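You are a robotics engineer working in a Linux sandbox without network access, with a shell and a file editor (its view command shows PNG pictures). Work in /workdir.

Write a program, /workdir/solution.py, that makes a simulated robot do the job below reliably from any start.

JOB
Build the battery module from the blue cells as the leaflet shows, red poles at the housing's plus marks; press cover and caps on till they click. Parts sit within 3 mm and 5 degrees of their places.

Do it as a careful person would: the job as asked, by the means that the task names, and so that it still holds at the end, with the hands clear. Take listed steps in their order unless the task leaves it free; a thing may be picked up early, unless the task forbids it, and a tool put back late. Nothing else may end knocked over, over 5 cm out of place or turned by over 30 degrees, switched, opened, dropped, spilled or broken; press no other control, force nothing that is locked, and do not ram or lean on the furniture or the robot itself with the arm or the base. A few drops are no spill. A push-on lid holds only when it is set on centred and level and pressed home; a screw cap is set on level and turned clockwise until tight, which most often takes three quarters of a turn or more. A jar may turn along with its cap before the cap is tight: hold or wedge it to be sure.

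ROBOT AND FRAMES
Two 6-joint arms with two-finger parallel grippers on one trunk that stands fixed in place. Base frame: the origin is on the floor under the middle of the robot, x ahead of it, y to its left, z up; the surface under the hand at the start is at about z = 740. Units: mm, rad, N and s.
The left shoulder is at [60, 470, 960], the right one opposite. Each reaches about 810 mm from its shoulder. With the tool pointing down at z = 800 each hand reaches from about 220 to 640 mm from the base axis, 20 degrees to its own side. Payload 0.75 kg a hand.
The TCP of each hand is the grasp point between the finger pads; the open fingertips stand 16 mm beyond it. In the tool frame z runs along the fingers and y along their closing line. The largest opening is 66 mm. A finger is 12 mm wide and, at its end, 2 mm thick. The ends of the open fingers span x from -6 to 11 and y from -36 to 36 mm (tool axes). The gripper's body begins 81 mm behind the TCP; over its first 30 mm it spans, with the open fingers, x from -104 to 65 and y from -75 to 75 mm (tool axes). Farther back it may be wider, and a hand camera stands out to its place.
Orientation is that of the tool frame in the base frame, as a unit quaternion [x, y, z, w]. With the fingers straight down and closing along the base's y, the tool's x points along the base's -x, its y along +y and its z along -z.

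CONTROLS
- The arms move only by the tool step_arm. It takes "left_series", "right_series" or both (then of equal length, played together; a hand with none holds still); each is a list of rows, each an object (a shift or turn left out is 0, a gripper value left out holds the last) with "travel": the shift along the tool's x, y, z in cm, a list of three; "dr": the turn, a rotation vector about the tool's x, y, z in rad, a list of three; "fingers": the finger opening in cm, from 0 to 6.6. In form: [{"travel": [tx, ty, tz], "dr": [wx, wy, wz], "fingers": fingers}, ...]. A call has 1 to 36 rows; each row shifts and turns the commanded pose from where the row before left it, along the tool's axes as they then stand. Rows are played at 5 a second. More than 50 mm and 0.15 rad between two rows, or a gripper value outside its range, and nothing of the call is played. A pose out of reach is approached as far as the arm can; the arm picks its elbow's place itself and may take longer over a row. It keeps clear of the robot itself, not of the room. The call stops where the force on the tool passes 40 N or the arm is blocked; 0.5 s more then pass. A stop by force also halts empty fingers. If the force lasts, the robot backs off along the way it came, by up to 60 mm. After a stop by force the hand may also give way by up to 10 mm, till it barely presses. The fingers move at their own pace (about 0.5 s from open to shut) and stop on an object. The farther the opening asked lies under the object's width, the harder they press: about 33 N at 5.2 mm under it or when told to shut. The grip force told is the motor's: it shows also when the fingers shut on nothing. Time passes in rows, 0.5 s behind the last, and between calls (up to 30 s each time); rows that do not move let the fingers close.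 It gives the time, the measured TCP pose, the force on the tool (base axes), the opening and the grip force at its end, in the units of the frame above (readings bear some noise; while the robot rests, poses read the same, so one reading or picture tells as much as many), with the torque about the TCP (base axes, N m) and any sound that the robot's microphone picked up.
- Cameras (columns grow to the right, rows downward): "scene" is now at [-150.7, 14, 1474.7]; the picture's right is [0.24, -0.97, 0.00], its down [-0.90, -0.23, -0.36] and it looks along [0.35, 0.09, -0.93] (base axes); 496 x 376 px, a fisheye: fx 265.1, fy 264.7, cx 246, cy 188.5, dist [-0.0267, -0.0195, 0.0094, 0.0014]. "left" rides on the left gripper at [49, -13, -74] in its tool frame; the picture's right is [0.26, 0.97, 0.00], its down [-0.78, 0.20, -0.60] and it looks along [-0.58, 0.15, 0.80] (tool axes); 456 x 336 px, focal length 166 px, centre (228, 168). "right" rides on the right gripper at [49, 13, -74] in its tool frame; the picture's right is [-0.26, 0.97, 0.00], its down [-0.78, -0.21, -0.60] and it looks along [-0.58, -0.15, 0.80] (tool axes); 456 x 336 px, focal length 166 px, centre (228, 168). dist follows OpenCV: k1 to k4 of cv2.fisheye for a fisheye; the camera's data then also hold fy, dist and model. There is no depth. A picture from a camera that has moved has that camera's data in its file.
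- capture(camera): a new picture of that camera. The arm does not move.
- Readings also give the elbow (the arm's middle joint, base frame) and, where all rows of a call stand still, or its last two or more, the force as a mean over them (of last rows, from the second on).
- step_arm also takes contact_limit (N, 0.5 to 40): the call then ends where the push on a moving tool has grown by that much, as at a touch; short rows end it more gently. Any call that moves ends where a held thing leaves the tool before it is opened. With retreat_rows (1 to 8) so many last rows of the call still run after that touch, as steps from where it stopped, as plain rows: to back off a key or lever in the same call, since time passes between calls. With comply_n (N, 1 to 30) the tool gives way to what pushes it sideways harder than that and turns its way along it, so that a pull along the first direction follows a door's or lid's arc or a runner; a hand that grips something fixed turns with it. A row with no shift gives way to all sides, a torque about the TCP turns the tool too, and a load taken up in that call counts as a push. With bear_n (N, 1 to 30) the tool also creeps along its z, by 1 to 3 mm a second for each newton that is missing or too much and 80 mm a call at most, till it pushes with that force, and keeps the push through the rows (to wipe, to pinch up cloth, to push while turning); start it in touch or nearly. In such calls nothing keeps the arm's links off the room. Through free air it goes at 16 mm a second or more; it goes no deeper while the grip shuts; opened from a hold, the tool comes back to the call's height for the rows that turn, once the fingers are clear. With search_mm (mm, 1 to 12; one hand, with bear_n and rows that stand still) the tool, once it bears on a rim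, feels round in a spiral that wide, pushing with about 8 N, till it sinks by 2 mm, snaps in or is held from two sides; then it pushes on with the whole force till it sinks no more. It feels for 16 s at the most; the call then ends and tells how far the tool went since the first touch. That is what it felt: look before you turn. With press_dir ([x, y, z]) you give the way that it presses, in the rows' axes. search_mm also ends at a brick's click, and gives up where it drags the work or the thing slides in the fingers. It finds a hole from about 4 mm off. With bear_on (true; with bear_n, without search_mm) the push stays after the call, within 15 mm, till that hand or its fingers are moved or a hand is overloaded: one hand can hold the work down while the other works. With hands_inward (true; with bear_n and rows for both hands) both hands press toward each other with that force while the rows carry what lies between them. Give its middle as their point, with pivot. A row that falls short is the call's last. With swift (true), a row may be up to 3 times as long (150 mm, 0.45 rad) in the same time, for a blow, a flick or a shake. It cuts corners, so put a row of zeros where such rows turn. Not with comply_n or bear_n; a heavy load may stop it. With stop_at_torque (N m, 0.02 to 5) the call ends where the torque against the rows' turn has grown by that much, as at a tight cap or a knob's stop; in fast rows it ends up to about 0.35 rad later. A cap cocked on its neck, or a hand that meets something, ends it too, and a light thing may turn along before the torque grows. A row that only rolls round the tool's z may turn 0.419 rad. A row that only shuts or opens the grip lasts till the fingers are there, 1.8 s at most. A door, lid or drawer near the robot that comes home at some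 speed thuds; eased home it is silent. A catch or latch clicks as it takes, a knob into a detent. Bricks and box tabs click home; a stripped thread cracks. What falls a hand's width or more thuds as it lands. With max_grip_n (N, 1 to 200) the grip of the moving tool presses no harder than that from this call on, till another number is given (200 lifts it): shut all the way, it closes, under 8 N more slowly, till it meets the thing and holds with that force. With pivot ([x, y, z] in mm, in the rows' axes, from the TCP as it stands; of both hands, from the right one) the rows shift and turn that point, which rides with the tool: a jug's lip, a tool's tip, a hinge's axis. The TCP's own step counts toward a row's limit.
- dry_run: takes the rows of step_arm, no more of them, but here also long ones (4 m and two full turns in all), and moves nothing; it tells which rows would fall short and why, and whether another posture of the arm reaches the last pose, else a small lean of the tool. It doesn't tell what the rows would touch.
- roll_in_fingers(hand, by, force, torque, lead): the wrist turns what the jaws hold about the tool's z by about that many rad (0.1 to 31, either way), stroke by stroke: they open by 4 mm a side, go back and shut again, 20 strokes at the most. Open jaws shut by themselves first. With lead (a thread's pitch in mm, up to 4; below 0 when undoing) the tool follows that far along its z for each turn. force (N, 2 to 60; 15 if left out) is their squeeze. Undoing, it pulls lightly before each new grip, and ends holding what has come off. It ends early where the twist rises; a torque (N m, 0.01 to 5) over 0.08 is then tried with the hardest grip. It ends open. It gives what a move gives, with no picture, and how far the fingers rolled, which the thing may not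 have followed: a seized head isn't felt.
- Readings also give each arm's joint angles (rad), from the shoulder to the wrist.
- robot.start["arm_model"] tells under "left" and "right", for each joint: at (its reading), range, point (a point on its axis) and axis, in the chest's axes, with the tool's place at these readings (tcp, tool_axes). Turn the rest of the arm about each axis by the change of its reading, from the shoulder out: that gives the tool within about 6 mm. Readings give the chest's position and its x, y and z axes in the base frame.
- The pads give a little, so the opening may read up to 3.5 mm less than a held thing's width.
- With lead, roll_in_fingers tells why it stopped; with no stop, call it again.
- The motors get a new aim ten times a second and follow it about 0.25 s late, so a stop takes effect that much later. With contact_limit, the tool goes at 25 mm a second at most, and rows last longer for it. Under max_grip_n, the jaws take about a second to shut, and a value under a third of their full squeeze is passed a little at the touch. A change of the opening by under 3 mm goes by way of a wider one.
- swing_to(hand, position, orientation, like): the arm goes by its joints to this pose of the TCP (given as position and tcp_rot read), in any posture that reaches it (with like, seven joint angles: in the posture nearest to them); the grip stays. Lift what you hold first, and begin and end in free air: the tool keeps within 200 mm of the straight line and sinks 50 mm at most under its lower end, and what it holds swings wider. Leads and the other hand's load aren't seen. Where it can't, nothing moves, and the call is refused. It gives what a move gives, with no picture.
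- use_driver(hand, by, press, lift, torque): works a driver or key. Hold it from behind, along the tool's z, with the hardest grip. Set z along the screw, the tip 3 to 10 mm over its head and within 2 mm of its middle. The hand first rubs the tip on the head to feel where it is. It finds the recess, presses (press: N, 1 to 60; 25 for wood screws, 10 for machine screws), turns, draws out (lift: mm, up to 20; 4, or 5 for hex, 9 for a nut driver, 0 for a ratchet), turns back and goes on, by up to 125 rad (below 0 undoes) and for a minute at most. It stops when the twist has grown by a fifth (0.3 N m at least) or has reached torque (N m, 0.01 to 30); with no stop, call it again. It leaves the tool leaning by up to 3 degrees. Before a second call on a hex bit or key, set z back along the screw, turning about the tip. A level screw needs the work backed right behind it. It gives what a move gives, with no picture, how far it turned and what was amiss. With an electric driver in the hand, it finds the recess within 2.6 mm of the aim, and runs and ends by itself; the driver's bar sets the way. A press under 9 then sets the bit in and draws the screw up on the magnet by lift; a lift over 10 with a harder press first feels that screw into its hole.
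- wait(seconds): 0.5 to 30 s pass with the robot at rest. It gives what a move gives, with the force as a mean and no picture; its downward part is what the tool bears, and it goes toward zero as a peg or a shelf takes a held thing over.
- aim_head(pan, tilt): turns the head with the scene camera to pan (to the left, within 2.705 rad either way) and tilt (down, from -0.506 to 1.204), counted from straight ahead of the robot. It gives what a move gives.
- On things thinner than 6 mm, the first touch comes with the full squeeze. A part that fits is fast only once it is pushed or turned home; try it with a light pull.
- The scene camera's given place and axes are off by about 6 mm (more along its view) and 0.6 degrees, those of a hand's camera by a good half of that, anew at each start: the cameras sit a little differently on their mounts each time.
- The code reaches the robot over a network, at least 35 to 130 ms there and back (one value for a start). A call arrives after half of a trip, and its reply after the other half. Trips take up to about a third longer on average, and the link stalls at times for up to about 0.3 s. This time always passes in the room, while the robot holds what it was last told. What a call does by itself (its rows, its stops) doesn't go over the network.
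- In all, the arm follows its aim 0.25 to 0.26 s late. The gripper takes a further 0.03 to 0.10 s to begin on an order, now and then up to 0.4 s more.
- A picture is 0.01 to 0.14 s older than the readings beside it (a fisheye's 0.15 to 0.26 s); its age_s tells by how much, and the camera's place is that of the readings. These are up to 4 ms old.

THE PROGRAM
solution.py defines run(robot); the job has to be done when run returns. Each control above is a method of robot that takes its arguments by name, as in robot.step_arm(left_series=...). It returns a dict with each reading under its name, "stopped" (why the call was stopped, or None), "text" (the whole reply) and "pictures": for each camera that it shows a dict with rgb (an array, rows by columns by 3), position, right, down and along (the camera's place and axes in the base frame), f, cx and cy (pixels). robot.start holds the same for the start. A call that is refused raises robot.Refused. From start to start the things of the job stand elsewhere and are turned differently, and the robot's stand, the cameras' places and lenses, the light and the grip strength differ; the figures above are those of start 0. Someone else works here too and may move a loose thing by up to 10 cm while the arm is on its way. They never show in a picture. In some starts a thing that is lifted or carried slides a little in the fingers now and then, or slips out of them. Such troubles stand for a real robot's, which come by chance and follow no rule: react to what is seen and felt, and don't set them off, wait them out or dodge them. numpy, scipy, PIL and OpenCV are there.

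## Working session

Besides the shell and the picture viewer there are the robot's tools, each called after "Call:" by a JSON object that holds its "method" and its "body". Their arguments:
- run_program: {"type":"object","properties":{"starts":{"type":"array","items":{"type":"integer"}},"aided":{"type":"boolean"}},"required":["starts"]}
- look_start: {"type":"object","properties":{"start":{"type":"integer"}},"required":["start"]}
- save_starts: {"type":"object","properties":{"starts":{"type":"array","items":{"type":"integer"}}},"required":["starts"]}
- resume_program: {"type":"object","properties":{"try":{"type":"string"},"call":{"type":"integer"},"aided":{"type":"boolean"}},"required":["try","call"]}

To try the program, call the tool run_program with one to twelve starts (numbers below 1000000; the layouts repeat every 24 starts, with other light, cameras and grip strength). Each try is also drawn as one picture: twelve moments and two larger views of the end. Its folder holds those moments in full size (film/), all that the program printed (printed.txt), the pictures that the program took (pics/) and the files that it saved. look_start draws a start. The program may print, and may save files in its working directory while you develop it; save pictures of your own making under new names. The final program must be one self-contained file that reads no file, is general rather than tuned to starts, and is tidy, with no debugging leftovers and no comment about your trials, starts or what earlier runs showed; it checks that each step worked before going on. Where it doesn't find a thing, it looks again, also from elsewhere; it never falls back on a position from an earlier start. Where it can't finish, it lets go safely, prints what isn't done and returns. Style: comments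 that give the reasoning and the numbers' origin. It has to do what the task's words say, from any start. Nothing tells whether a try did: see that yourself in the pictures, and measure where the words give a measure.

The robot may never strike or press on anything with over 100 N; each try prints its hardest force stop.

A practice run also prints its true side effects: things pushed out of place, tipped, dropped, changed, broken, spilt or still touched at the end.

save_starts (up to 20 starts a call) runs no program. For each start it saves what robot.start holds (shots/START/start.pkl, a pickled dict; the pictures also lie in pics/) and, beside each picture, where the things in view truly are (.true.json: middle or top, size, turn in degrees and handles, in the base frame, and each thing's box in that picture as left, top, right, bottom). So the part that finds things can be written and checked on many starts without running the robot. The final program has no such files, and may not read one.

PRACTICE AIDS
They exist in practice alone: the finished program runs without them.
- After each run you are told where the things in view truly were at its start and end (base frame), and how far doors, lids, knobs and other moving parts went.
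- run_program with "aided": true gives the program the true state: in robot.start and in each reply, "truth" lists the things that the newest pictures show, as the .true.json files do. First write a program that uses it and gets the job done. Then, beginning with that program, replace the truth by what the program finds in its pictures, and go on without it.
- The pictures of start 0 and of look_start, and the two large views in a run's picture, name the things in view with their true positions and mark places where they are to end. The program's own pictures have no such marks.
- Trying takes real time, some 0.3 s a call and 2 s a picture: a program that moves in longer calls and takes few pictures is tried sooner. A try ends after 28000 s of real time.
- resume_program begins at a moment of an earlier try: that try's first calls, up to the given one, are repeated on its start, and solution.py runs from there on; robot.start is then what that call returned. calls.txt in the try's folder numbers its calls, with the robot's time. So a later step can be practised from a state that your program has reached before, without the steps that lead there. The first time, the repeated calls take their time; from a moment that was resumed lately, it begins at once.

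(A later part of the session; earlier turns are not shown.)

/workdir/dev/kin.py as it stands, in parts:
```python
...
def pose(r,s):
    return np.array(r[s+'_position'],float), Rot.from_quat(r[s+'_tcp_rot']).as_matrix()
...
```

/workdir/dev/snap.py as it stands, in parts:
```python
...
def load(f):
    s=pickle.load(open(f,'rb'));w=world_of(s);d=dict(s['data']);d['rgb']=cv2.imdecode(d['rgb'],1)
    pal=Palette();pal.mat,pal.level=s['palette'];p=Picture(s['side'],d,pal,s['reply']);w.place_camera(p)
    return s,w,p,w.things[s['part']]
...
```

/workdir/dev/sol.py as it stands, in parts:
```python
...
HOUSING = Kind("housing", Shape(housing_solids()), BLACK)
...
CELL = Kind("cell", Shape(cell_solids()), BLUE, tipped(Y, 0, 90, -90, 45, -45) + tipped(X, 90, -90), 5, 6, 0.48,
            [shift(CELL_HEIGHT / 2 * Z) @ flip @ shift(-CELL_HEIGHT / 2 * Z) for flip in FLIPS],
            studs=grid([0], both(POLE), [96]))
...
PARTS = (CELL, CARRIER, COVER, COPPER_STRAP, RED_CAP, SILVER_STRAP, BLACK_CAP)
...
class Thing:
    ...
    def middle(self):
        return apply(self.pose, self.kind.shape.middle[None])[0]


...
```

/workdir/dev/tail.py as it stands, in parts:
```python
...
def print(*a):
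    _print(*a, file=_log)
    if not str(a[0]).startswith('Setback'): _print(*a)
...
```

```bash
cd /workdir && cat src/f_arms.py; cat dev/tail_drop2.py; cat dev/tail.py; cat dev/snap.py; cat dev/t40.py
```

```text
# ----------------------------------------------------------------------------------------------------------------- arms
# A joint comes to rest off its command: by SAG for each N m of weight, and short by its friction. Both were fitted to
# readings, with these masses (link, place, kg), and are added to the rows in advance.

MASSES = ((1, 0.7 * UPPER_ARM, 0.79), (2, 105 * Z, 0.32), (3, -45 * Z, 0.41), (4, 40 * Z, 0.115),
          (5, (-10, 0, 95), 0.65))
SAG = np.array([0, 2.8, 2.6, 15, 9.5, 0]) / 1000
FRICTION = np.array([4.7, 4.4, 5.3, 1, 1, 4.6]) / 1000
LOAD_FRICTION = np.array([0, 1.1, 0.45, 2.5, 1.5, 0]) / 1000
SCATTER = spread(0.8, 0.13)         # every call's aim is off by about this, anew each time
UNSURE = spread(10, 1.5)            # how well the command is known after the robot has changed it by itself
BRISK, GENTLE, CREEP = 30.0, 14.0, 4.0      # mm a row; 300 mm count as 1 rad


def torques(joints, load):
    frames, total = chain(joints), np.zeros(joints.shape)
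    for last, place, mass in MASSES + ((5, HAND * Z, load),):
        centre = apply(frames[last], np.array([place], float))[..., 0, :]
        for joint in range(last + 1):
            moment = np.cross(centre - frames[joint][..., :3, 3], -9.81e-3 * mass * Z)
            total[..., joint] += (frames[joint][..., :3, :3] @ AXES[joint] * moment).sum(-1)
    return total


def eased(length):
    """Stations along a way of so many full rows, with a soft start and a softer end."""
    for count in range(1, 99):
        speeds = np.minimum(1, np.minimum(np.arange(1, count + 1) / 2.5, np.arange(count, 0, -1) / 4))
        if speeds.sum() >= length:
            return np.cumsum(speeds) * length / speeds.sum()


def row_lengths(joints):
    """The tool's steps from each posture to the next, and their sizes in mm."""
    tools = chain(joints)[-1]
    steps = untwist(inv(tools[:-1]) @ tools[1:])
    return steps, np.maximum(np.linalg.norm(steps[:, :3], axis=1), 300 * np.linalg.norm(steps[:, 3:], axis=1))


class Arm:
    """Moves one arm in true poses: the world's estimate of its errors and its sag and friction are allowed for.

    Rows only add to the robot's command, which can't be read. So the command (aim, as joint angles) and the strength of
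    the friction are estimated by a small Kalman filter from where free moves end.
    """

    def __init__(self, robot, world, side):
        self.robot, self.world, self.side = robot, world, side
        self.reply, self.palette, self.picture = robot.start, Palette(), None
        self.held, self.opening, self.sounds = None, 66, ""
        self.friction, self.covariance = 1.0, np.diag([0] * 6 + [0.15 ** 2])
        self.aim, self.ways = self.command(self.joints, 0), np.zeros(6)
        self.doubt_aim(spread(2, 0.4))

    @property
    def joints(self):
        return read_joints(self.reply, self.side)

    @property
    def tool(self):
        return self.world.tool(self.side, self.joints)

    @property
    def gap(self):
        return self.reply[self.side + "_finger_gap"]

    # ---- the command

    def yielding(self, joints, push=0):
        """The sag and the friction of each joint, in rad, while the tool pushes down with so many N."""
        weight = torques(joints, (self.held.kind.mass if self.held else 0) - push / 9.81)
        return SAG * weight, FRICTION + LOAD_FRICTION * np.abs(weight)

    def command(self, joints, ways, push=0):
        """What to command for the joints to arrive at these angles, each coming from the given way (-1 to 1)."""
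        sag, friction = self.yielding(joints, push)
        return joints - sag + ways * self.friction * friction

    def doubt_aim(self, doubt):
        carry = adjoint(chain(self.aim)[-1]) * doubt
        self.covariance[:6, :6] += carry @ carry.T

    def learn(self, miss, moved):
        """One update of the filter after a free move. Returns whether the miss can be put down to the command."""
        to_joints = np.linalg.inv(jacobian(self.aim))
        rows = np.c_[to_joints @ adjoint(inv(chain(self.aim)[-1])), -self.ways * self.yielding(self.joints)[1]]
        # A joint that hardly moved may stick anywhere within its friction, and so tells only of a miss beyond that.
        noise = np.where(np.abs(miss) > 0.015, 0.009, 0.02)
        noise[(np.abs(self.ways) > 0.99) & (np.abs(moved) > 0.01)] = 0.0015
        total = rows @ self.covariance @ rows.T + (to_joints * SCATTER ** 2) @ to_joints.T + np.diag(noise ** 2)
        if miss @ np.linalg.solve(total, miss) > 60:
            self.doubt_aim(UNSURE)
            return False
        gain = self.covariance @ rows.T @ np.linalg.inv(total)
        change = gain @ miss
        self.aim, self.friction = self.aim + rows[:, :6] @ change[:6], self.friction + change[6]
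        self.covariance = self.covariance - gain @ rows @ self.covariance
        self.doubt_aim(spread(0.08, 0.01))
        return True

    def call(self, rows, **options):
        try:
            self.reply = self.robot.step_arm(**{self.side + "_series": rows}, **options)
        except self.robot.Refused as refusal:
            raise Setback(f"a move was refused: {refusal}") from refusal
        self.sounds += str(self.reply.get("heard", ""))
        if self.reply["stopped"] or options:
            self.aim = self.command(self.joints, 0, options.get("bear_n", 0))
            self.doubt_aim(UNSURE)
        return self.reply["stopped"]

    def send(self, aims, opening=None):
        """Plays a series of commands, split up where a row would be too long. Returns why it was stopped, if it was."""
        aims = np.vstack([self.aim, aims])
        while (long := np.flatnonzero(row_lengths(aims)[1] > 42)).size:
            aims = np.insert(aims, long + 1, (aims[long] + aims[long + 1]) / 2, 0)
        steps = row_lengths(aims)[0]
        for first in range(0, len(steps), 35):
            rows = [{"travel": (step[:3] / 10).tolist(), "dr": step[3:].tolist()} for step in steps[first:first + 35]]
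            if opening is not None:
                rows[0]["fingers"] = opening / 10
            if stopped := self.call(rows + [{}]):
                return stopped
            self.aim = aims[first + len(rows)]
        return None

    def play(self, path, pace, opening=None):
        """Follows joint angles. Returns why it was stopped, if it was."""
        path = np.vstack([self.joints, path])
        marks = np.r_[0, np.cumsum(row_lengths(path)[1] / pace + 1e-9)]
        calls = int(marks[-1] / 30) + 1
        for number in range(calls):
            stations = number * marks[-1] / calls + eased(marks[-1] / calls)
            targets = np.array([np.interp(stations, marks, angles) for angles in path.T]).T
            # A joint that has less than 1.5 mrad to go is left in the middle of its friction, where it stays put.
            ways = [np.zeros(6)]
            for change in np.diff(targets, axis=0, prepend=self.joints[None]):
                ways.append(np.clip(ways[-1] + change / 0.0015, -1, 1))
            self.ways = ways[-1]
            if stopped := self.send(self.command(targets, np.array(ways[1:])), opening):
                return stopped
        return None

    # ---- moves

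    def line(self, *poses):
        """Joint angles that take the tool straight from each pose to the next."""
        shares = np.arange(1, 13) / 12
        return np.vstack([self.world.joints(self.side, start @ twist(np.outer(shares, untwist(inv(start) @ end))))
                          for start, end in zip((self.tool,) + poses, poses)])

    def off(self, pose, points):
        """How far points that ride on the tool are from where this pose of it would have them."""
        return apply(self.tool, points) - apply(pose, points)

    def move(self, path, pace=GENTLE, opening=None):
        """A move through free air."""
        def missed():
            return np.abs(self.off(self.world.tool(self.side, path[-1]), TIP[None])).max()

        start = self.joints
        stopped = self.play(path, pace, opening)
        for _ in range(2):
            if stopped or not self.learn(self.joints - path[-1], self.joints - start) or missed() < 6:
                break
            start = self.joints
            stopped = self.play(path[-1:], GENTLE)
        if stopped or missed() > 9:
            raise Setback(stopped or f"something is in the way of the {self.side} hand")

    def travel(self, pose, opening=None):
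        gaps = self.gap, self.gap if opening is None else opening
        path = route(self.world, self.side, self.joints, self.world.joints(self.side, pose), gaps, self.held)
        self.move(path[1:], BRISK, opening)

    def rise(self, height):
        self.move(self.line(shift(height * Z) @ self.tool))

    def lower(self, pose, height, pace):
        """Comes straight down onto a pose from that height, having made up for any sideways error above it.

        The arm gives by about 1 mm for each N, so a touch on the way is gentle.
        """
        if stopped := self.play(self.line(shift(height * Z) @ pose, pose), pace):
            raise Setback(stopped)

    def press(self, force):
        """Pushes straight down and eases off again, by commanding the sag that such a force would cause."""
        pushes = force * np.r_[np.linspace(0.1, 1, 8), 1, 1, np.linspace(0.8, 0, 5)]
        if stopped := self.send([self.command(self.joints, self.ways * (push > 0), push) for push in pushes]):
            raise Setback(stopped)

    def feel_for_hole(self):
        self.call([{}], bear_n=8, search_mm=4, press_dir=(-self.tool[2, :3]).tolist())

    def grip(self, opening):
        self.call([{"fingers": opening / 10}, {}])

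    def capture(self):
        reply = self.robot.capture(camera=self.side)
        self.sounds += str(reply.get("heard", ""))
        self.picture = Picture(self.side, reply["pictures"][self.side], self.palette, self.reply)
        self.world.place_camera(self.picture)
        return self.picture
# dev only: carrier, cover and two cells are each let fall once at a random point of a carry, to exercise the recovery
_tv = Arm.travel; _carries = {}; _rng = np.random.default_rng(int(os.getcwd().split('start')[-1]))
_when = {'cell': (2, 7), 'carrier': (1,), 'cover': (1,)}
def _travel(s, pose, opening=None):
    if s.held:
        n = _carries[s.held.kind.name] = _carries.get(s.held.kind.name, 0) + 1
        if n in _when.get(s.held.kind.name, ()):
            path = route(s.world, s.side, s.joints, s.world.joints(s.side, pose), (s.gap, s.gap), s.held)
            s.move(path[1:max(2, int(len(path) * _rng.uniform(0.2, 1.0)) + 1)], BRISK)
            at = (s.tool @ s.held.pose)[:3, 3] - s.world.housing.pose[:3, 3]
            s.call([{"fingers": 6.6}, {}, {}]); s.rise(30); s.grip(0)
            raise Setback(f"STAGED DROP {s.held.kind.name} {at.round()}")
    return _tv(s, pose, opening)
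Arm.travel = _travel


# ---- dev only
import time, pickle, os, re
np.set_printoptions(precision=1, suppress=True, linewidth=200)
_log = open('trace.txt', 'w', buffering=1); _print = print; _n = [0]; _job = [None]; _truth = [[]]; _calls = [0]; _H = [None]
_NAME = {'blue cell': CELL, 'module housing': HOUSING, 'busbar carrier': CARRIER, 'copper strap': COPPER_STRAP, 'silver strap': SILVER_STRAP, 'busbar cover': COVER, 'red pole cap': RED_CAP, 'black pole cap': BLACK_CAP}
def print(*a):
    _print(*a, file=_log)
    if not str(a[0]).startswith('Setback'): _print(*a)
def _t(*a): _print(*a, file=_log)
def note(*a):
    def f(x):
        if isinstance(x, Leg): return f"{x.part.kind.name} {x.part.middle.round()} up{x.part.pose[2,2]:.2f} {x.side} cost {x.cost:.1f} home {x.home} stop {None if x.stop is None else x.stop[:2,3].round()} rough {x.grasp.rough} w{x.grasp.width} lean {np.degrees(np.arccos(-(x.part.pose@x.grasp.poses[0])[2,2])):.0f}"
        return f'{x:.2f}' if isinstance(x, float) else x
    _t('' if a[0].isupper() else '  ', *map(f, a))
def _wrap(cls, name, after):
    f = getattr(cls, name)
    def g(self, *a, **k):
        r = f(self, *a, **k); after(self, r, *a, **k); return r
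    setattr(cls, name, g)
class _Robot:
    def __init__(s, r): s.r = r; s.start = r.start; s.Refused = r.Refused
    def __getattr__(s, name):
        def g(**k):
            r = getattr(s.r, name)(**k); _calls[0] += 1
            if name == 'capture':
                _truth[0] = r.get('truth', []); s.data = r['pictures'][k['camera']]
                for t in _truth[0]:
                    if t['name'] == 'module housing': _H[0] = t
            return r
        return g
def _call(s, r, rows, **o):
    o = {k: v for k, v in o.items() if k != 'press_dir'}
    extra = [k + ':' + str(v) for k, v in s.reply.items() if k not in _keys and k not in ('truth', 'stopped', 'text', 'pictures') and 'allow a turn' not in k and 'mean force' not in k and 'stops so far' not in k]
    _t(f"    {'CALL' if r or extra or o else 'call'}#{_calls[0]} t{s.reply['time_s']:.0f} {s.side[0]} n{len(rows)} {o or ''} gap{s.gap:.1f} F{np.round(s.reply[s.side+'_ft_force']).astype(int)} {r or ''} {extra or ''}")
_text = [0]
_wrap(Arm, 'call', _call)
def _play(s, r, path, pace, *a, **k):
    e = s.tool[:3, 3] - s.world.tool(s.side, path[-1])[:3, 3]
    _t(f"      miss {e.round(1)} q {((s.joints-path[-1])*1e3).round(1)} way {s.ways.round(1)} fr [{s.friction:.2f}] at {s.joints.round(3).tolist()} aim {s.aim.round(4).tolist()}")
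_wrap(Arm, 'play', _play)
_wrap(Arm, 'learn', lambda s, r, *a: r or _t('   UNEXPLAINED miss', (a[0]*1e3).round()))
def _overlay(w, p, k=2):
    im = cv2.resize(p.rgb, None, fx=k, fy=k, interpolation=cv2.INTER_CUBIC); sc = w.scene(p)
    for i in range(len(w.things)):
        for u in p.project(apply(sc[i][1], p.outline(sc, i)[0])): cv2.circle(im, tuple(np.round(((u+.5)*k-.5)*4).astype(int)), 3, (255, 255, 0), -1, cv2.LINE_AA, 2)
    return im
def _state(w):
    return dict(things=[(t.kind.name, t.pose, t.slots, t.hand, t.built_in) for t in w.things], errors=dict(w.errors), mounts=dict(w.mounts), seen_at=dict(w.seen_at), cov=w.covariance.copy(), mat=w.mat.solids[0])
_obs = World.observe
def _observe(s, p, *a, **k):
    r = _obs(s, p, *a, **k); s.last = p, r; s.seen = getattr(s, 'seen', []) + [r]; return r
World.observe = _observe
def _true(w, part, tool=None):
    c = [t for t in _truth[0] if _NAME.get(t['name']) is part.kind]
    if not c or not _H[0]: return ''
    pose = part.pose if tool is None else tool @ part.pose
    m = apply(inv(w.housing.pose) @ pose, part.kind.shape.middle[None])[0]
    H = shift((*_H[0]['centre'][:2], 746)) @ turn(Z, _H[0]['yaw'] * DEG)
    q = apply(inv(H), np.array([t['centre'] for t in c], float)); i = np.linalg.norm(q - m, axis=1).argmin()
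    return f"true {q[i].round(1)} yaw {(c[i]['yaw']-_H[0]['yaw']+90)%180-90:.0f} tilt {c[i]['tilt']} err {(m-q[i]).round(1)}"
_lk = Job.look
def _look(s, arm, part, *a, **k):
    w = s.world; st = _state(w); before = part.pose; pal = (arm.palette.mat, arm.palette.level); _n[0] += 1
    w.seen = []; r = _lk(s, arm, part, *a, **k); p, ag = w.last
    d = untwist(inv(before) @ part.pose); data = dict(s.robot.data); data['rgb'] = cv2.imencode('.png', data['rgb'])[1]
    pickle.dump(dict(st, part=w.things.index(part), side=arm.side, data=data, palette=pal, truth=_truth[0], H=_H[0], reply={k: v for k, v in arm.reply.items() if k not in ('truth', 'pictures', 'text')}), open(f'snap{_n[0]:03d}.pkl', 'wb'))
    _t(f"    look#{_n[0]} {part.kind.name} held={bool(part.hand)} ok={r} pres {w.presence(part,[p]):.2f} agree {'/'.join('%.2f' % a.get(part,-1) for a in w.seen)} d {d[:3].round(1)} {(d[3:]/DEG).round(1)} {_true(w, part, arm.tool if part.hand else None)}")
    cv2.imwrite(f'look{_n[0]:03d}.jpg', _overlay(w, p)[..., ::-1], [cv2.IMWRITE_JPEG_QUALITY, 85])
    return r
Job.look = _look
def _survey(s, r, *a):
    pickle.dump(_state(s.world), open('survey.pkl', 'wb'))
    _t('SURVEY', [(k.name[:6], len(s.world.all_of(k))) for k in PARTS if len(s.world.all_of(k)) != k.count], s.world.things[0].middle.round(), 'cpu %.0f' % time.process_time())
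_wrap(Job, 'survey', _survey)
def _search(s, r, kind, spot=None):
    _t('SEARCHED', kind.name, spot, '->', [(t.middle.round().tolist(), round(t.pose[2, 2], 2)) for t in s.world.all_of(kind) if not t.built_in], 'missing' * s.world.missing(kind), _true(s.world, s.world.things[-1]))
_wrap(Job, 'search', _search)
_run = run
def run(robot):
    global _keys
    _keys = set(robot.start)
    try: _run(_Robot(robot))
    except Exception:
        import traceback; _t(traceback.format_exc()); _print('CRASH', traceback.format_exc()[-150:])
    finally: _t('END cpu %.0f calls %d' % (time.process_time(), _calls[0]))
import pickle,glob
from sol import *
np.set_printoptions(precision=1,suppress=True,linewidth=190)
KIND={k.name:k for k in FIXTURES+PARTS}
NAME = {'blue cell': CELL, 'module housing': HOUSING, 'busbar carrier': CARRIER, 'copper strap': COPPER_STRAP, 'silver strap': SILVER_STRAP, 'busbar cover': COVER, 'red pole cap': RED_CAP, 'black pole cap': BLACK_CAP}
def world_of(s):
    w=World();w.things=[Thing(KIND[n],p,sl,h,b) for n,p,sl,h,b in s['things']];w.errors={k:v.copy() for k,v in s['errors'].items()};w.mounts=dict(s['mounts']);w.seen_at=dict(s['seen_at']);w.covariance=s['cov'].copy();w.mat=Shape([(s['mat'],MAT)]);return w
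def load(f):
    s=pickle.load(open(f,'rb'));w=world_of(s);d=dict(s['data']);d['rgb']=cv2.imdecode(d['rgb'],1)
    pal=Palette();pal.mat,pal.level=s['palette'];p=Picture(s['side'],d,pal,s['reply']);w.place_camera(p)
    return s,w,p,w.things[s['part']]
def error(s,w,p,part):
    c=[t for t in s['truth'] if NAME.get(t['name']) is part.kind]
    if not c: return np.full(3,np.nan),np.full(3,np.nan)
    pose=w.tool(p.camera,p.joints)@part.pose if part.hand else part.pose
    m=apply(inv(w.housing.pose)@pose,part.kind.shape.middle[None])[0]
    H=shift((*s['H']['centre'][:2],746))@turn(Z,s['H']['yaw']*DEG)
    q=apply(inv(H),np.array([t['centre'] for t in c],float));i=np.linalg.norm(q-m,axis=1).argmin()
    return q[i],m-q[i]
def overlay(w,p,k=2,fingers=True):
    im=cv2.resize(p.rgb,None,fx=k,fy=k,interpolation=cv2.INTER_CUBIC);sc=w.scene(p)
    for i in list(range(len(w.things)))+([len(sc)-2,len(sc)-1] if fingers else []):
        for u in p.project(apply(sc[i][1],p.outline(sc,i)[0])): cv2.circle(im,tuple(np.round(((u+.5)*k-.5)*4).astype(int)),3,(255,255,0) if i<len(w.things) else (255,0,0),-1,cv2.LINE_AA,2)
    return im
from snap import *
import time
s,w,p,c=load(sorted(glob.glob('/workdir/runs/026_start280/snap102.pkl'))[0])
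class R:
    start={}
class A(Job):
    def __init__(s): s.world=w;s.steps=leaflet()
j=A();step=j.steps[-2]
class Ar: pass
for kind,rest,xy in [(RED_CAP,turn(X,np.pi),(635,340)),(RED_CAP,turn(X,np.pi),(330,50)),(RED_CAP,turn(X,np.pi),(400,-250)),(RED_CAP,turn(X,np.pi/2),(330,100)),(RED_CAP,turn(X,np.pi/2),(600,-250)),(RED_CAP,turn(X,np.pi/2),(330,-100))]:
    c.pose=kind.resting(rest,(*xy,TABLE),w.rng.uniform(0,6));out=[]
    for k in range(5):
        t=time.time();leg=plan(w,c,j.goals(step),step.lift)
        out.append(f"[up{c.pose[2,2]:.1f} {leg.side[0]} cost{leg.cost:.0f} lean{np.degrees(np.arccos(-leg.grasp.poses[0,2,2])):.0f} rough{int(leg.grasp.rough)} home{int(leg.home)} stop{int(leg.stop is not None)}")
        if leg.home: break
        arm=Ar();arm.side=leg.side;arm.gap=15.5;arm.opening=leg.grasp.opening;arm.held=c;c.hand=leg.side;c.pose=squared(kind,inv(leg.grasp.poses[0]),15.5);stop=leg.stop
        for tilt in (0,20,40,60,90,180):
            if stop is None or j.easiest(arm,stop[None])[1]>=HOPELESS:
                stops=free_places(w,w.relief(),kind,6000,tilt);stop=stops[j.easiest(arm,stops)[0]]
        c.hand=None;c.pose=stop;out.append(f"put tilt {np.degrees(np.arccos(min(stop[2,2],1))):.0f}]");c.pose=toppled(c)
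    print(xy,*out,flush=True)
```

```bash
cd /workdir && for s in 289 298 293 290; do echo "== $s"; grep -E "Setback|SEARCHED|PUSH|LEG|END" runs/028_start$s/trace.txt | tail -22 | cut -c1-190 | head -14; ls runs/028_start$s/snap*.pkl | tail -1; done; cat src/a_geometry.py
```

```text
== 289
SEARCHED cell [620.2  42.9 753.7] -> [([622.0, 44.0, 754.0], np.float64(-0.16))]  true [  5. 138.   7.] yaw 39 tilt 90 err [ 1.6 -0.   1.9]
 PUSH cell [621.9  43.7 754.5] 164.16 325.21
 LEG cell [622.  44. 754.] up-0.16 left cost inf home False stop [672. 344.] rough False w56 lean 26
Setback: the cell can't be reached
SEARCHED cell [621.9  43.7 754.5] -> [([623.0, 44.0, 754.0], np.float64(-0.02))]  true [  5. 138.   7.] yaw 39 tilt 90 err [1.1 0.9 1.9]
 PUSH cell [622.8  44.3 754.5] 167.66 431.88
 LEG cell [623.  44. 754.] up-0.02 left cost inf home False stop [653. 526.] rough False w56 lean 22
Setback: the cell can't be reached
SEARCHED cell [622.8  44.3 754.5] -> [([622.0, 41.0, 750.0], np.float64(-0.16))]  true [  5. 138.   7.] yaw 39 tilt 90 err [ 4.8 -0.4 -2.6]
 PUSH cell [621.6  40.5 750. ] 160.24 inf
 LEG cell [622.  41. 750.] up-0.16 left cost inf home False stop [669. 358.] rough False w56 lean 24
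Setback: the cell can't be reached
SEARCHED cell [621.6  40.5 750. ] -> [([622.0, 45.0, 754.0], np.float64(-0.02))]  true [  5. 138.   7.] yaw 39 tilt 90 err [ 0.4 -0.   1.6]
 PUSH cell [622.   45.  754.2] 160.40 inf
runs/028_start289/snap042.pkl
== 298
SEARCHED cell [645.2   5.4 753.5] -> [([644.0, 11.0, 759.0], np.float64(-0.14))]  true [ -4. 101.  10.] yaw -90 tilt 93 err [-3.  -0.8  3. ]
 PUSH cell [644.5  10.6 758.8] 162.57 inf
 LEG cell [644.  11. 759.] up-0.14 left cost inf home False stop [376. 191.] rough False w56 lean 24
Setback: the cell can't be reached
SEARCHED cell [644.5  10.6 758.8] -> [([646.0, 7.0, 758.0], np.float64(-0.06))]  true [ -4. 101.  10.] yaw -90 tilt 93 err [0.6 0.3 2.4]
 PUSH cell [645.6   7.1 758.1] 159.20 inf
 LEG cell [646.   7. 758.] up-0.06 left cost inf home False stop [438. 157.] rough False w56 lean 18
Setback: the cell can't be reached
SEARCHED cell [645.6   7.1 758.1] -> [([647.0, 5.0, 753.0], np.float64(-0.09))]  true [ -4. 101.  10.] yaw -90 tilt 93 err [ 2.4  2.2 -2.4]
 PUSH cell [647.5   5.2 753.3] 162.07 inf
 LEG cell [647.   5. 753.] up-0.09 left cost inf home False stop [415. 146.] rough False w56 lean 20
Setback: the cell can't be reached
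SEARCHED cell [647.5   5.2 753.3] -> [([646.0, 8.0, 756.0], np.float64(-0.05))]  true [ -4. 101.  10.] yaw -90 tilt 93 err [0.1 0.7 0.4]
 PUSH cell [646.    7.6 756.1] 160.24 inf
runs/028_start298/snap061.pkl
== 293
SEARCHED cell [434.  -22.8 776.7] -> [([433.0, -22.0, 777.0], np.float64(-0.06))]  true [-31. -47.  29.] yaw -89 tilt 90 err [ 0.5 -0.9  2.3]
 PUSH cell [433.  -22.  776.9] 154.23 152.91
 LEG cell [433. -22. 777.] up-0.06 left cost inf home False stop [344. -38.] rough False w56 lean 92
Setback: the cell can't be reached
SEARCHED cell [433.  -22.  776.9] -> [([433.0, -22.0, 776.0], np.float64(-0.05))]  true [-31. -47.  29.] yaw -89 tilt 90 err [ 0.5 -0.6  1.7]
 PUSH cell [433.3 -21.9 776.3] 154.06 153.48
 LEG cell [433. -22. 776.] up-0.05 left cost inf home False stop [390.  -6.] rough False w56 lean 93
Setback: the cell can't be reached
SEARCHED cell [433.3 -21.9 776.3] -> [([434.0, -22.0, 776.0], np.float64(-0.06))]  true [-31. -47.  29.] yaw -89 tilt 90 err [ 0.5 -0.1  1.3]
 PUSH cell [433.8 -21.9 776. ] 153.46 152.80
 LEG cell [434. -22. 776.] up-0.06 left cost inf home False stop [376.  61.] rough False w56 lean 92
Setback: the cell can't be reached
SEARCHED cell [433.8 -21.9 776. ] -> [([434.0, -22.0, 774.0], np.float64(-0.06))]  true [-31. -47.  29.] yaw -89 tilt 90 err [ 0.5  0.2 -1.1]
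 PUSH cell [434.1 -21.9 773.6] 155.06 153.16
runs/028_start293/snap063.pkl
== 290
SEARCHED cell [793.5 228.9 753.8] -> [([794.0, 229.0, 754.0], np.float64(-0.01))]  true [-270.  297.    7.] yaw -72 tilt 90 err [-0.7  0.8  2.5]
 PUSH cell [793.5 229.2 754.4] 213.89 367.52
 LEG cell [794. 229. 754.] up-0.01 left cost inf home False stop [408. 117.] rough False w56 lean 16
Setback: the cell can't be reached
SEARCHED cell [793.5 229.2 754.4] -> [([794.0, 229.0, 754.0], np.float64(0.0))]  true [-270.  297.    7.] yaw -72 tilt 90 err [-0.4  0.9  2.1]
 PUSH cell [793.5 229.  754. ] 217.32 415.53
 LEG cell [794. 229. 754.] up0.00 left cost inf home False stop [696. 281.] rough False w56 lean 15
Setback: the cell can't be reached
SEARCHED cell [793.5 229.  754. ] -> [([794.0, 229.0, 754.0], np.float64(-0.01))]  true [-270.  297.    7.] yaw -72 tilt 90 err [-0.   0.9  1.6]
 PUSH cell [793.6 228.6 753.5] 210.10 inf
 LEG cell [794. 229. 754.] up-0.01 left cost inf home False stop [642. 351.] rough False w56 lean 15
Setback: the cell can't be reached
SEARCHED cell [793.6 228.6 753.5] -> [([793.0, 229.0, 753.0], np.float64(-0.03))]  true [-270.  297.    7.] yaw -72 tilt 90 err [-0.3  0.6  1.4]
 PUSH cell [793.3 228.9 753.3] 206.97 402.39
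runs/028_start290/snap060.pkl
"""Builds the battery module as its leaflet shows.

Every part is described by a few convex solids. The program finds those solids in the pictures and fits them, together
with the errors of the arms and cameras, in one Kalman filter. A planner picks a grasp that works both where a part lies
and where it belongs, with stops on the mat where no single grasp does; a part that no grasp gets at is pushed clear
first. Each part is measured again before it is gripped, while it is held and after it is let go, and a step that fails
is repeated from a new look. Units: mm, rad, N; poses are 4 x 4 matrices.
"""
from copy import deepcopy
from dataclasses import dataclass, field, replace
from functools import cached_property
from itertools import product

import cv2
import numpy as np
from scipy.spatial import ConvexHull
from scipy.spatial.transform import Rotation

TABLE = 740.0
SIDES = ("left", "right")
X, Y, Z = np.eye(3)
DEG = np.pi / 180


class Setback(Exception):
    """A step did not work out; the part is looked for again and the step is repeated."""

    def __init__(self, what, tries=1):
        super().__init__(what)
        self.tries = tries      # how many of the step's tries this uses up


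# ---------------------------------------------------------------------------------------------------------------- poses

def frame(rot=np.eye(3), pos=(0, 0, 0)):
    rot, pos = np.asarray(rot), np.asarray(pos, float)
    pose = np.zeros(np.broadcast_shapes(rot.shape[:-2], pos.shape[:-1]) + (4, 4))
    pose[..., :3, :3], pose[..., :3, 3], pose[..., 3, 3] = rot, pos, 1
    return pose


def shift(pos):
    return frame(pos=pos)


def turn(axis, angle):
    vectors = np.multiply.outer(angle, axis)
    return frame(Rotation.from_rotvec(vectors.reshape(-1, 3)).as_matrix().reshape(vectors.shape + (3,)))


def inv(pose):
    rot = pose[..., :3, :3].swapaxes(-1, -2)
    return frame(rot, -(rot @ pose[..., :3, 3:])[..., 0])


def apply(pose, points):
    return points @ pose[..., :3, :3].swapaxes(-1, -2) + pose[..., None, :3, 3]


def twist(step):
    """The pose for six numbers: a shift and a rotation vector."""
    step = np.array(step, float)
    return frame(Rotation.from_rotvec(step[..., 3:]).as_matrix(), step[..., :3])


def untwist(pose):
    return np.concatenate([pose[..., :3, 3], Rotation.from_matrix(pose[..., :3, :3]).as_rotvec()], -1)


def adjoint(pose):
    """Carries a small twist from the pose's own axes into those that the pose is given in."""
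    rot = pose[:3, :3]
    return np.block([[rot, np.cross(pose[:3, 3], rot.T).T], [np.zeros((3, 3)), rot]])


def spread(mm, degrees):
    """Six standard deviations from one or three for the shift and one or three for the turn."""
    return np.r_[np.ones(3) * mm, np.ones(3) * degrees * DEG]


def unit(vectors):
    return vectors / (np.linalg.norm(vectors, axis=-1, keepdims=True) + 1e-12)


def grid(*axes):
    return np.stack(np.meshgrid(*axes, indexing="ij"), -1).reshape(-1, len(axes)).astype(float)


def ramp(value, none, full):
    return np.clip((value - none) / (full - none), 0, 1)


def both(value):
    return -value, value


# ------------------------------------------------------------------------------------------------------- arm kinematics
# Lengths and joint ranges are those of robot.start["arm_model"]. The left arm's three roll joints count the other way
# round; the program flips them when it reads them, so that one set of formulas serves both arms.

SHOULDER = {"left": np.array([60.0, 470, 960]), "right": np.array([60.0, -470, 960])}
UPPER_ARM = np.array([59.5, 0, 300])
FOREARM = 300.0
HAND = 199.75
LINKS = (np.zeros(3), np.zeros(3), UPPER_ARM, FOREARM * Z, np.zeros(3), np.zeros(3))
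AXES = (Z, Y, Y, Z, Y, Z)
DOWN = turn(Y, np.pi)
TIP = np.array([3.5, 0, 16.3])      # midway between the fingertips, in the tool's axes


def read_joints(reply, side):
    sense = -1 if side == "left" else 1
    return np.delete(reply[side + "_joint angles"], 2) * np.array([sense, 1, 1, sense, 1, sense])


def chain(joints):
    """The frames of the six joints and of the tool, seen from the shoulder."""
    frames = [np.eye(4)]
    for link, axis, angle in zip(LINKS, AXES, np.moveaxis(joints, -1, 0)):
        frames.append(frames[-1] @ shift(link) @ turn(axis, angle))
    return frames[1:] + [frames[-1] @ shift(HAND * Z)]


def jacobian(joints):
    """The tool's twist, in its own axes, for a turn of each joint."""
    *frames, tool = chain(joints)
    return np.array([adjoint(inv(tool) @ joint)[:, 3:] @ axis for joint, axis in zip(frames, AXES)]).T


def solve_joints(tool):
    """Joint angles for tool poses seen from the shoulder: elbow up, wrist bent downward.

    A pose out of reach gives a straight elbow, which strain() rules out.
    """
    wrist = tool[..., :3, 3] - HAND * tool[..., :3, 2]
    upper, kink = np.linalg.norm(UPPER_ARM), np.arctan2(UPPER_ARM[0], UPPER_ARM[2])
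    bend = np.arccos(np.clip(((wrist ** 2).sum(-1) - upper ** 2 - FOREARM ** 2) / (2 * upper * FOREARM), -1, 1))
    swing = np.arctan2(wrist[..., 1], wrist[..., 0])
    lean = (np.arctan2(np.hypot(wrist[..., 0], wrist[..., 1]), wrist[..., 2])
            - np.arctan2(FOREARM * np.sin(bend), upper + FOREARM * np.cos(bend)))
    rest = turn(Y, -lean - bend) @ turn(Z, -swing) @ tool
    return np.stack([swing, lean - kink, bend + kink, np.arctan2(rest[..., 1, 2], rest[..., 0, 2]),
                     np.arccos(np.clip(rest[..., 2, 2], -1, 1)), np.arctan2(rest[..., 2, 1], -rest[..., 2, 0])], -1)


def strain(joints):
    """0 for an easy posture, 1 at the border of the usable ones.

    The borders are the joints' ranges, and a nearly straight elbow or wrist, where the arm follows its rows badly.
    """
    low = np.array([-2.0, -1.7, 0.5, -2.95, 0.25, -2.95])
    high = np.array([2.0, 1.217, 2.9, 2.95, 2.13, 2.95])
    margin = np.array([0.2, 0.1, 0.45, 0.3, 0.35, 0.2])
    return np.maximum(1 - np.minimum(joints - low, high - joints) / margin, 0).max(-1)
```

```bash
cd /workdir && cat dev/m.py | head -30; cat src/*.py > dev/sol.py; cat > dev/t50.py <<'EOF'
from snap import *
import sys,time
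for start in (289,298,293,290):
    f=sorted(glob.glob(f'/workdir/runs/028_start{start}/snap*.pkl'))[-1]
    s,w,p,c=load(f)
    print(start,f,[(t.kind.name[:7],t.middle.round().astype(int).tolist(),round(t.pose[2,2],1),t.built_in,t.hand) for t in w.things if t.kind in (CELL,HOUSING) or t.kind not in PARTS])
EOF
cd dev && python3 t50.py; ls ../runs/028_start289 | head -20; ls ../runs/028_start289/pics | tail -5
```

```text
import sys,cv2,numpy as np
d=sys.argv[1];ims=[cv2.imread(f'/workdir/runs/{d}/look{int(n):03d}.jpg') for n in sys.argv[2:]]
for im,n in zip(ims,sys.argv[2:]): cv2.putText(im,n,(8,30),0,1,(0,0,255),2)
c=2 if len(ims)<=4 else 3
while len(ims)%c: ims.append(ims[0]*0)
M=np.vstack([np.hstack(ims[i:i+c]) for i in range(0,len(ims),c)]);k=min(1,1500/M.shape[1]);cv2.imwrite('/tmp/m.png',cv2.resize(M,None,fx=k,fy=k,interpolation=cv2.INTER_AREA))
289 /workdir/runs/028_start289/snap042.pkl [('housing', [484, 50, 790], np.float64(1.0), False, None), ('tray', [463, 355, 752], np.float64(1.0), False, None), ('rack', [580, -249, 746], np.float64(1.0), False, None), ('bin', [833, -388, 802], np.float64(1.0), False, None), ('clipboa', [843, 573, 743], np.float64(1.0), False, None), ('leaflet', [758, -24, 874], np.float64(1.0), False, None), ('cell', [485, 34, 800], np.float64(1.0), True, None), ('cell', [484, 126, 800], np.float64(1.0), True, None), ('cell', [485, 5, 800], np.float64(1.0), True, None), ('cell', [484, 94, 800], np.float64(1.0), True, None), ('cell', [484, 64, 800], np.float64(1.0), True, None), ('cell', [-18, 0, 41], np.float64(-0.7), False, 'left')]
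298 /workdir/runs/028_start298/snap061.pkl [('housing', [544, 3, 790], np.float64(1.0), False, None), ('tray', [523, 308, 753], np.float64(1.0), False, None), ('rack', [641, -296, 746], np.float64(1.0), False, None), ('bin', [890, -433, 802], np.float64(1.0), False, None), ('clipboa', [901, 525, 742], np.float64(1.0), False, None), ('leaflet', [853, -67, 874], np.float64(1.0), False, None), ('cell', [544, 78, 800], np.float64(1.0), True, None), ('cell', [545, 17, 800], np.float64(1.0), True, None), ('cell', [646, 8, 756], np.float64(-0.1), False, None), ('cell', [545, -42, 800], np.float64(1.0), True, None), ('cell', [544, 47, 800], np.float64(1.0), True, None), ('cell', [544, -11, 800], np.float64(1.0), False, None)]
293 /workdir/runs/028_start293/snap063.pkl [('housing', [481, -53, 790], np.float64(1.0), False, None), ('tray', [462, 252, 753], np.float64(1.0), False, None), ('rack', [573, -353, 746], np.float64(1.0), False, None), ('bin', [838, -493, 802], np.float64(1.0), False, None), ('clipboa', [845, 465, 742], np.float64(1.0), False, None), ('leaflet', [777, -135, 874], np.float64(1.0), False, None), ('cell', [481, -8, 800], np.float64(1.0), True, None), ('cell', [482, 22, 800], np.float64(1.0), True, None), ('cell', [480, -98, 800], np.float64(1.0), True, None), ('cell', [481, -38, 800], np.float64(1.0), True, None), ('cell', [481, -67, 802], np.float64(1.0), False, None), ('cell', [434, -21, 775], np.float64(-0.0), False, None)]
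290 /workdir/runs/028_start290/snap060.pkl [('housing', [496, -42, 790], np.float64(1.0), False, None), ('tray', [475, 263, 753], np.float64(1.0), False, None), ('rack', [592, -341, 746], np.float64(1.0), False, None), ('bin', [841, -480, 802], np.float64(1.0), False, None), ('clipboa', [855, 480, 743], np.float64(1.0), False, None), ('leaflet', [767, -91, 874], np.float64(1.0), False, None), ('cell', [496, -28, 800], np.float64(1.0), True, None), ('cell', [496, 33, 800], np.float64(1.0), True, None), ('cell', [496, -87, 800], np.float64(1.0), True, None), ('cell', [496, -57, 800], np.float64(1.0), False, None), ('cell', [746, 183, 753], np.float64(-0.0), False, None), ('cell', [496, 3, 800], np.float64(1.0), True, None)]
calls.txt
film
film.png
look001.jpg
look002.jpg
look003.jpg
look004.jpg
look005.jpg
look006.jpg
look007.jpg
look008.jpg
look009.jpg
look010.jpg
look011.jpg
look012.jpg
look013.jpg
look014.jpg
look015.jpg
look016.jpg
look017.jpg
277_left.png
279_left.json
279_left.png
282_left.json
282_left.png
```

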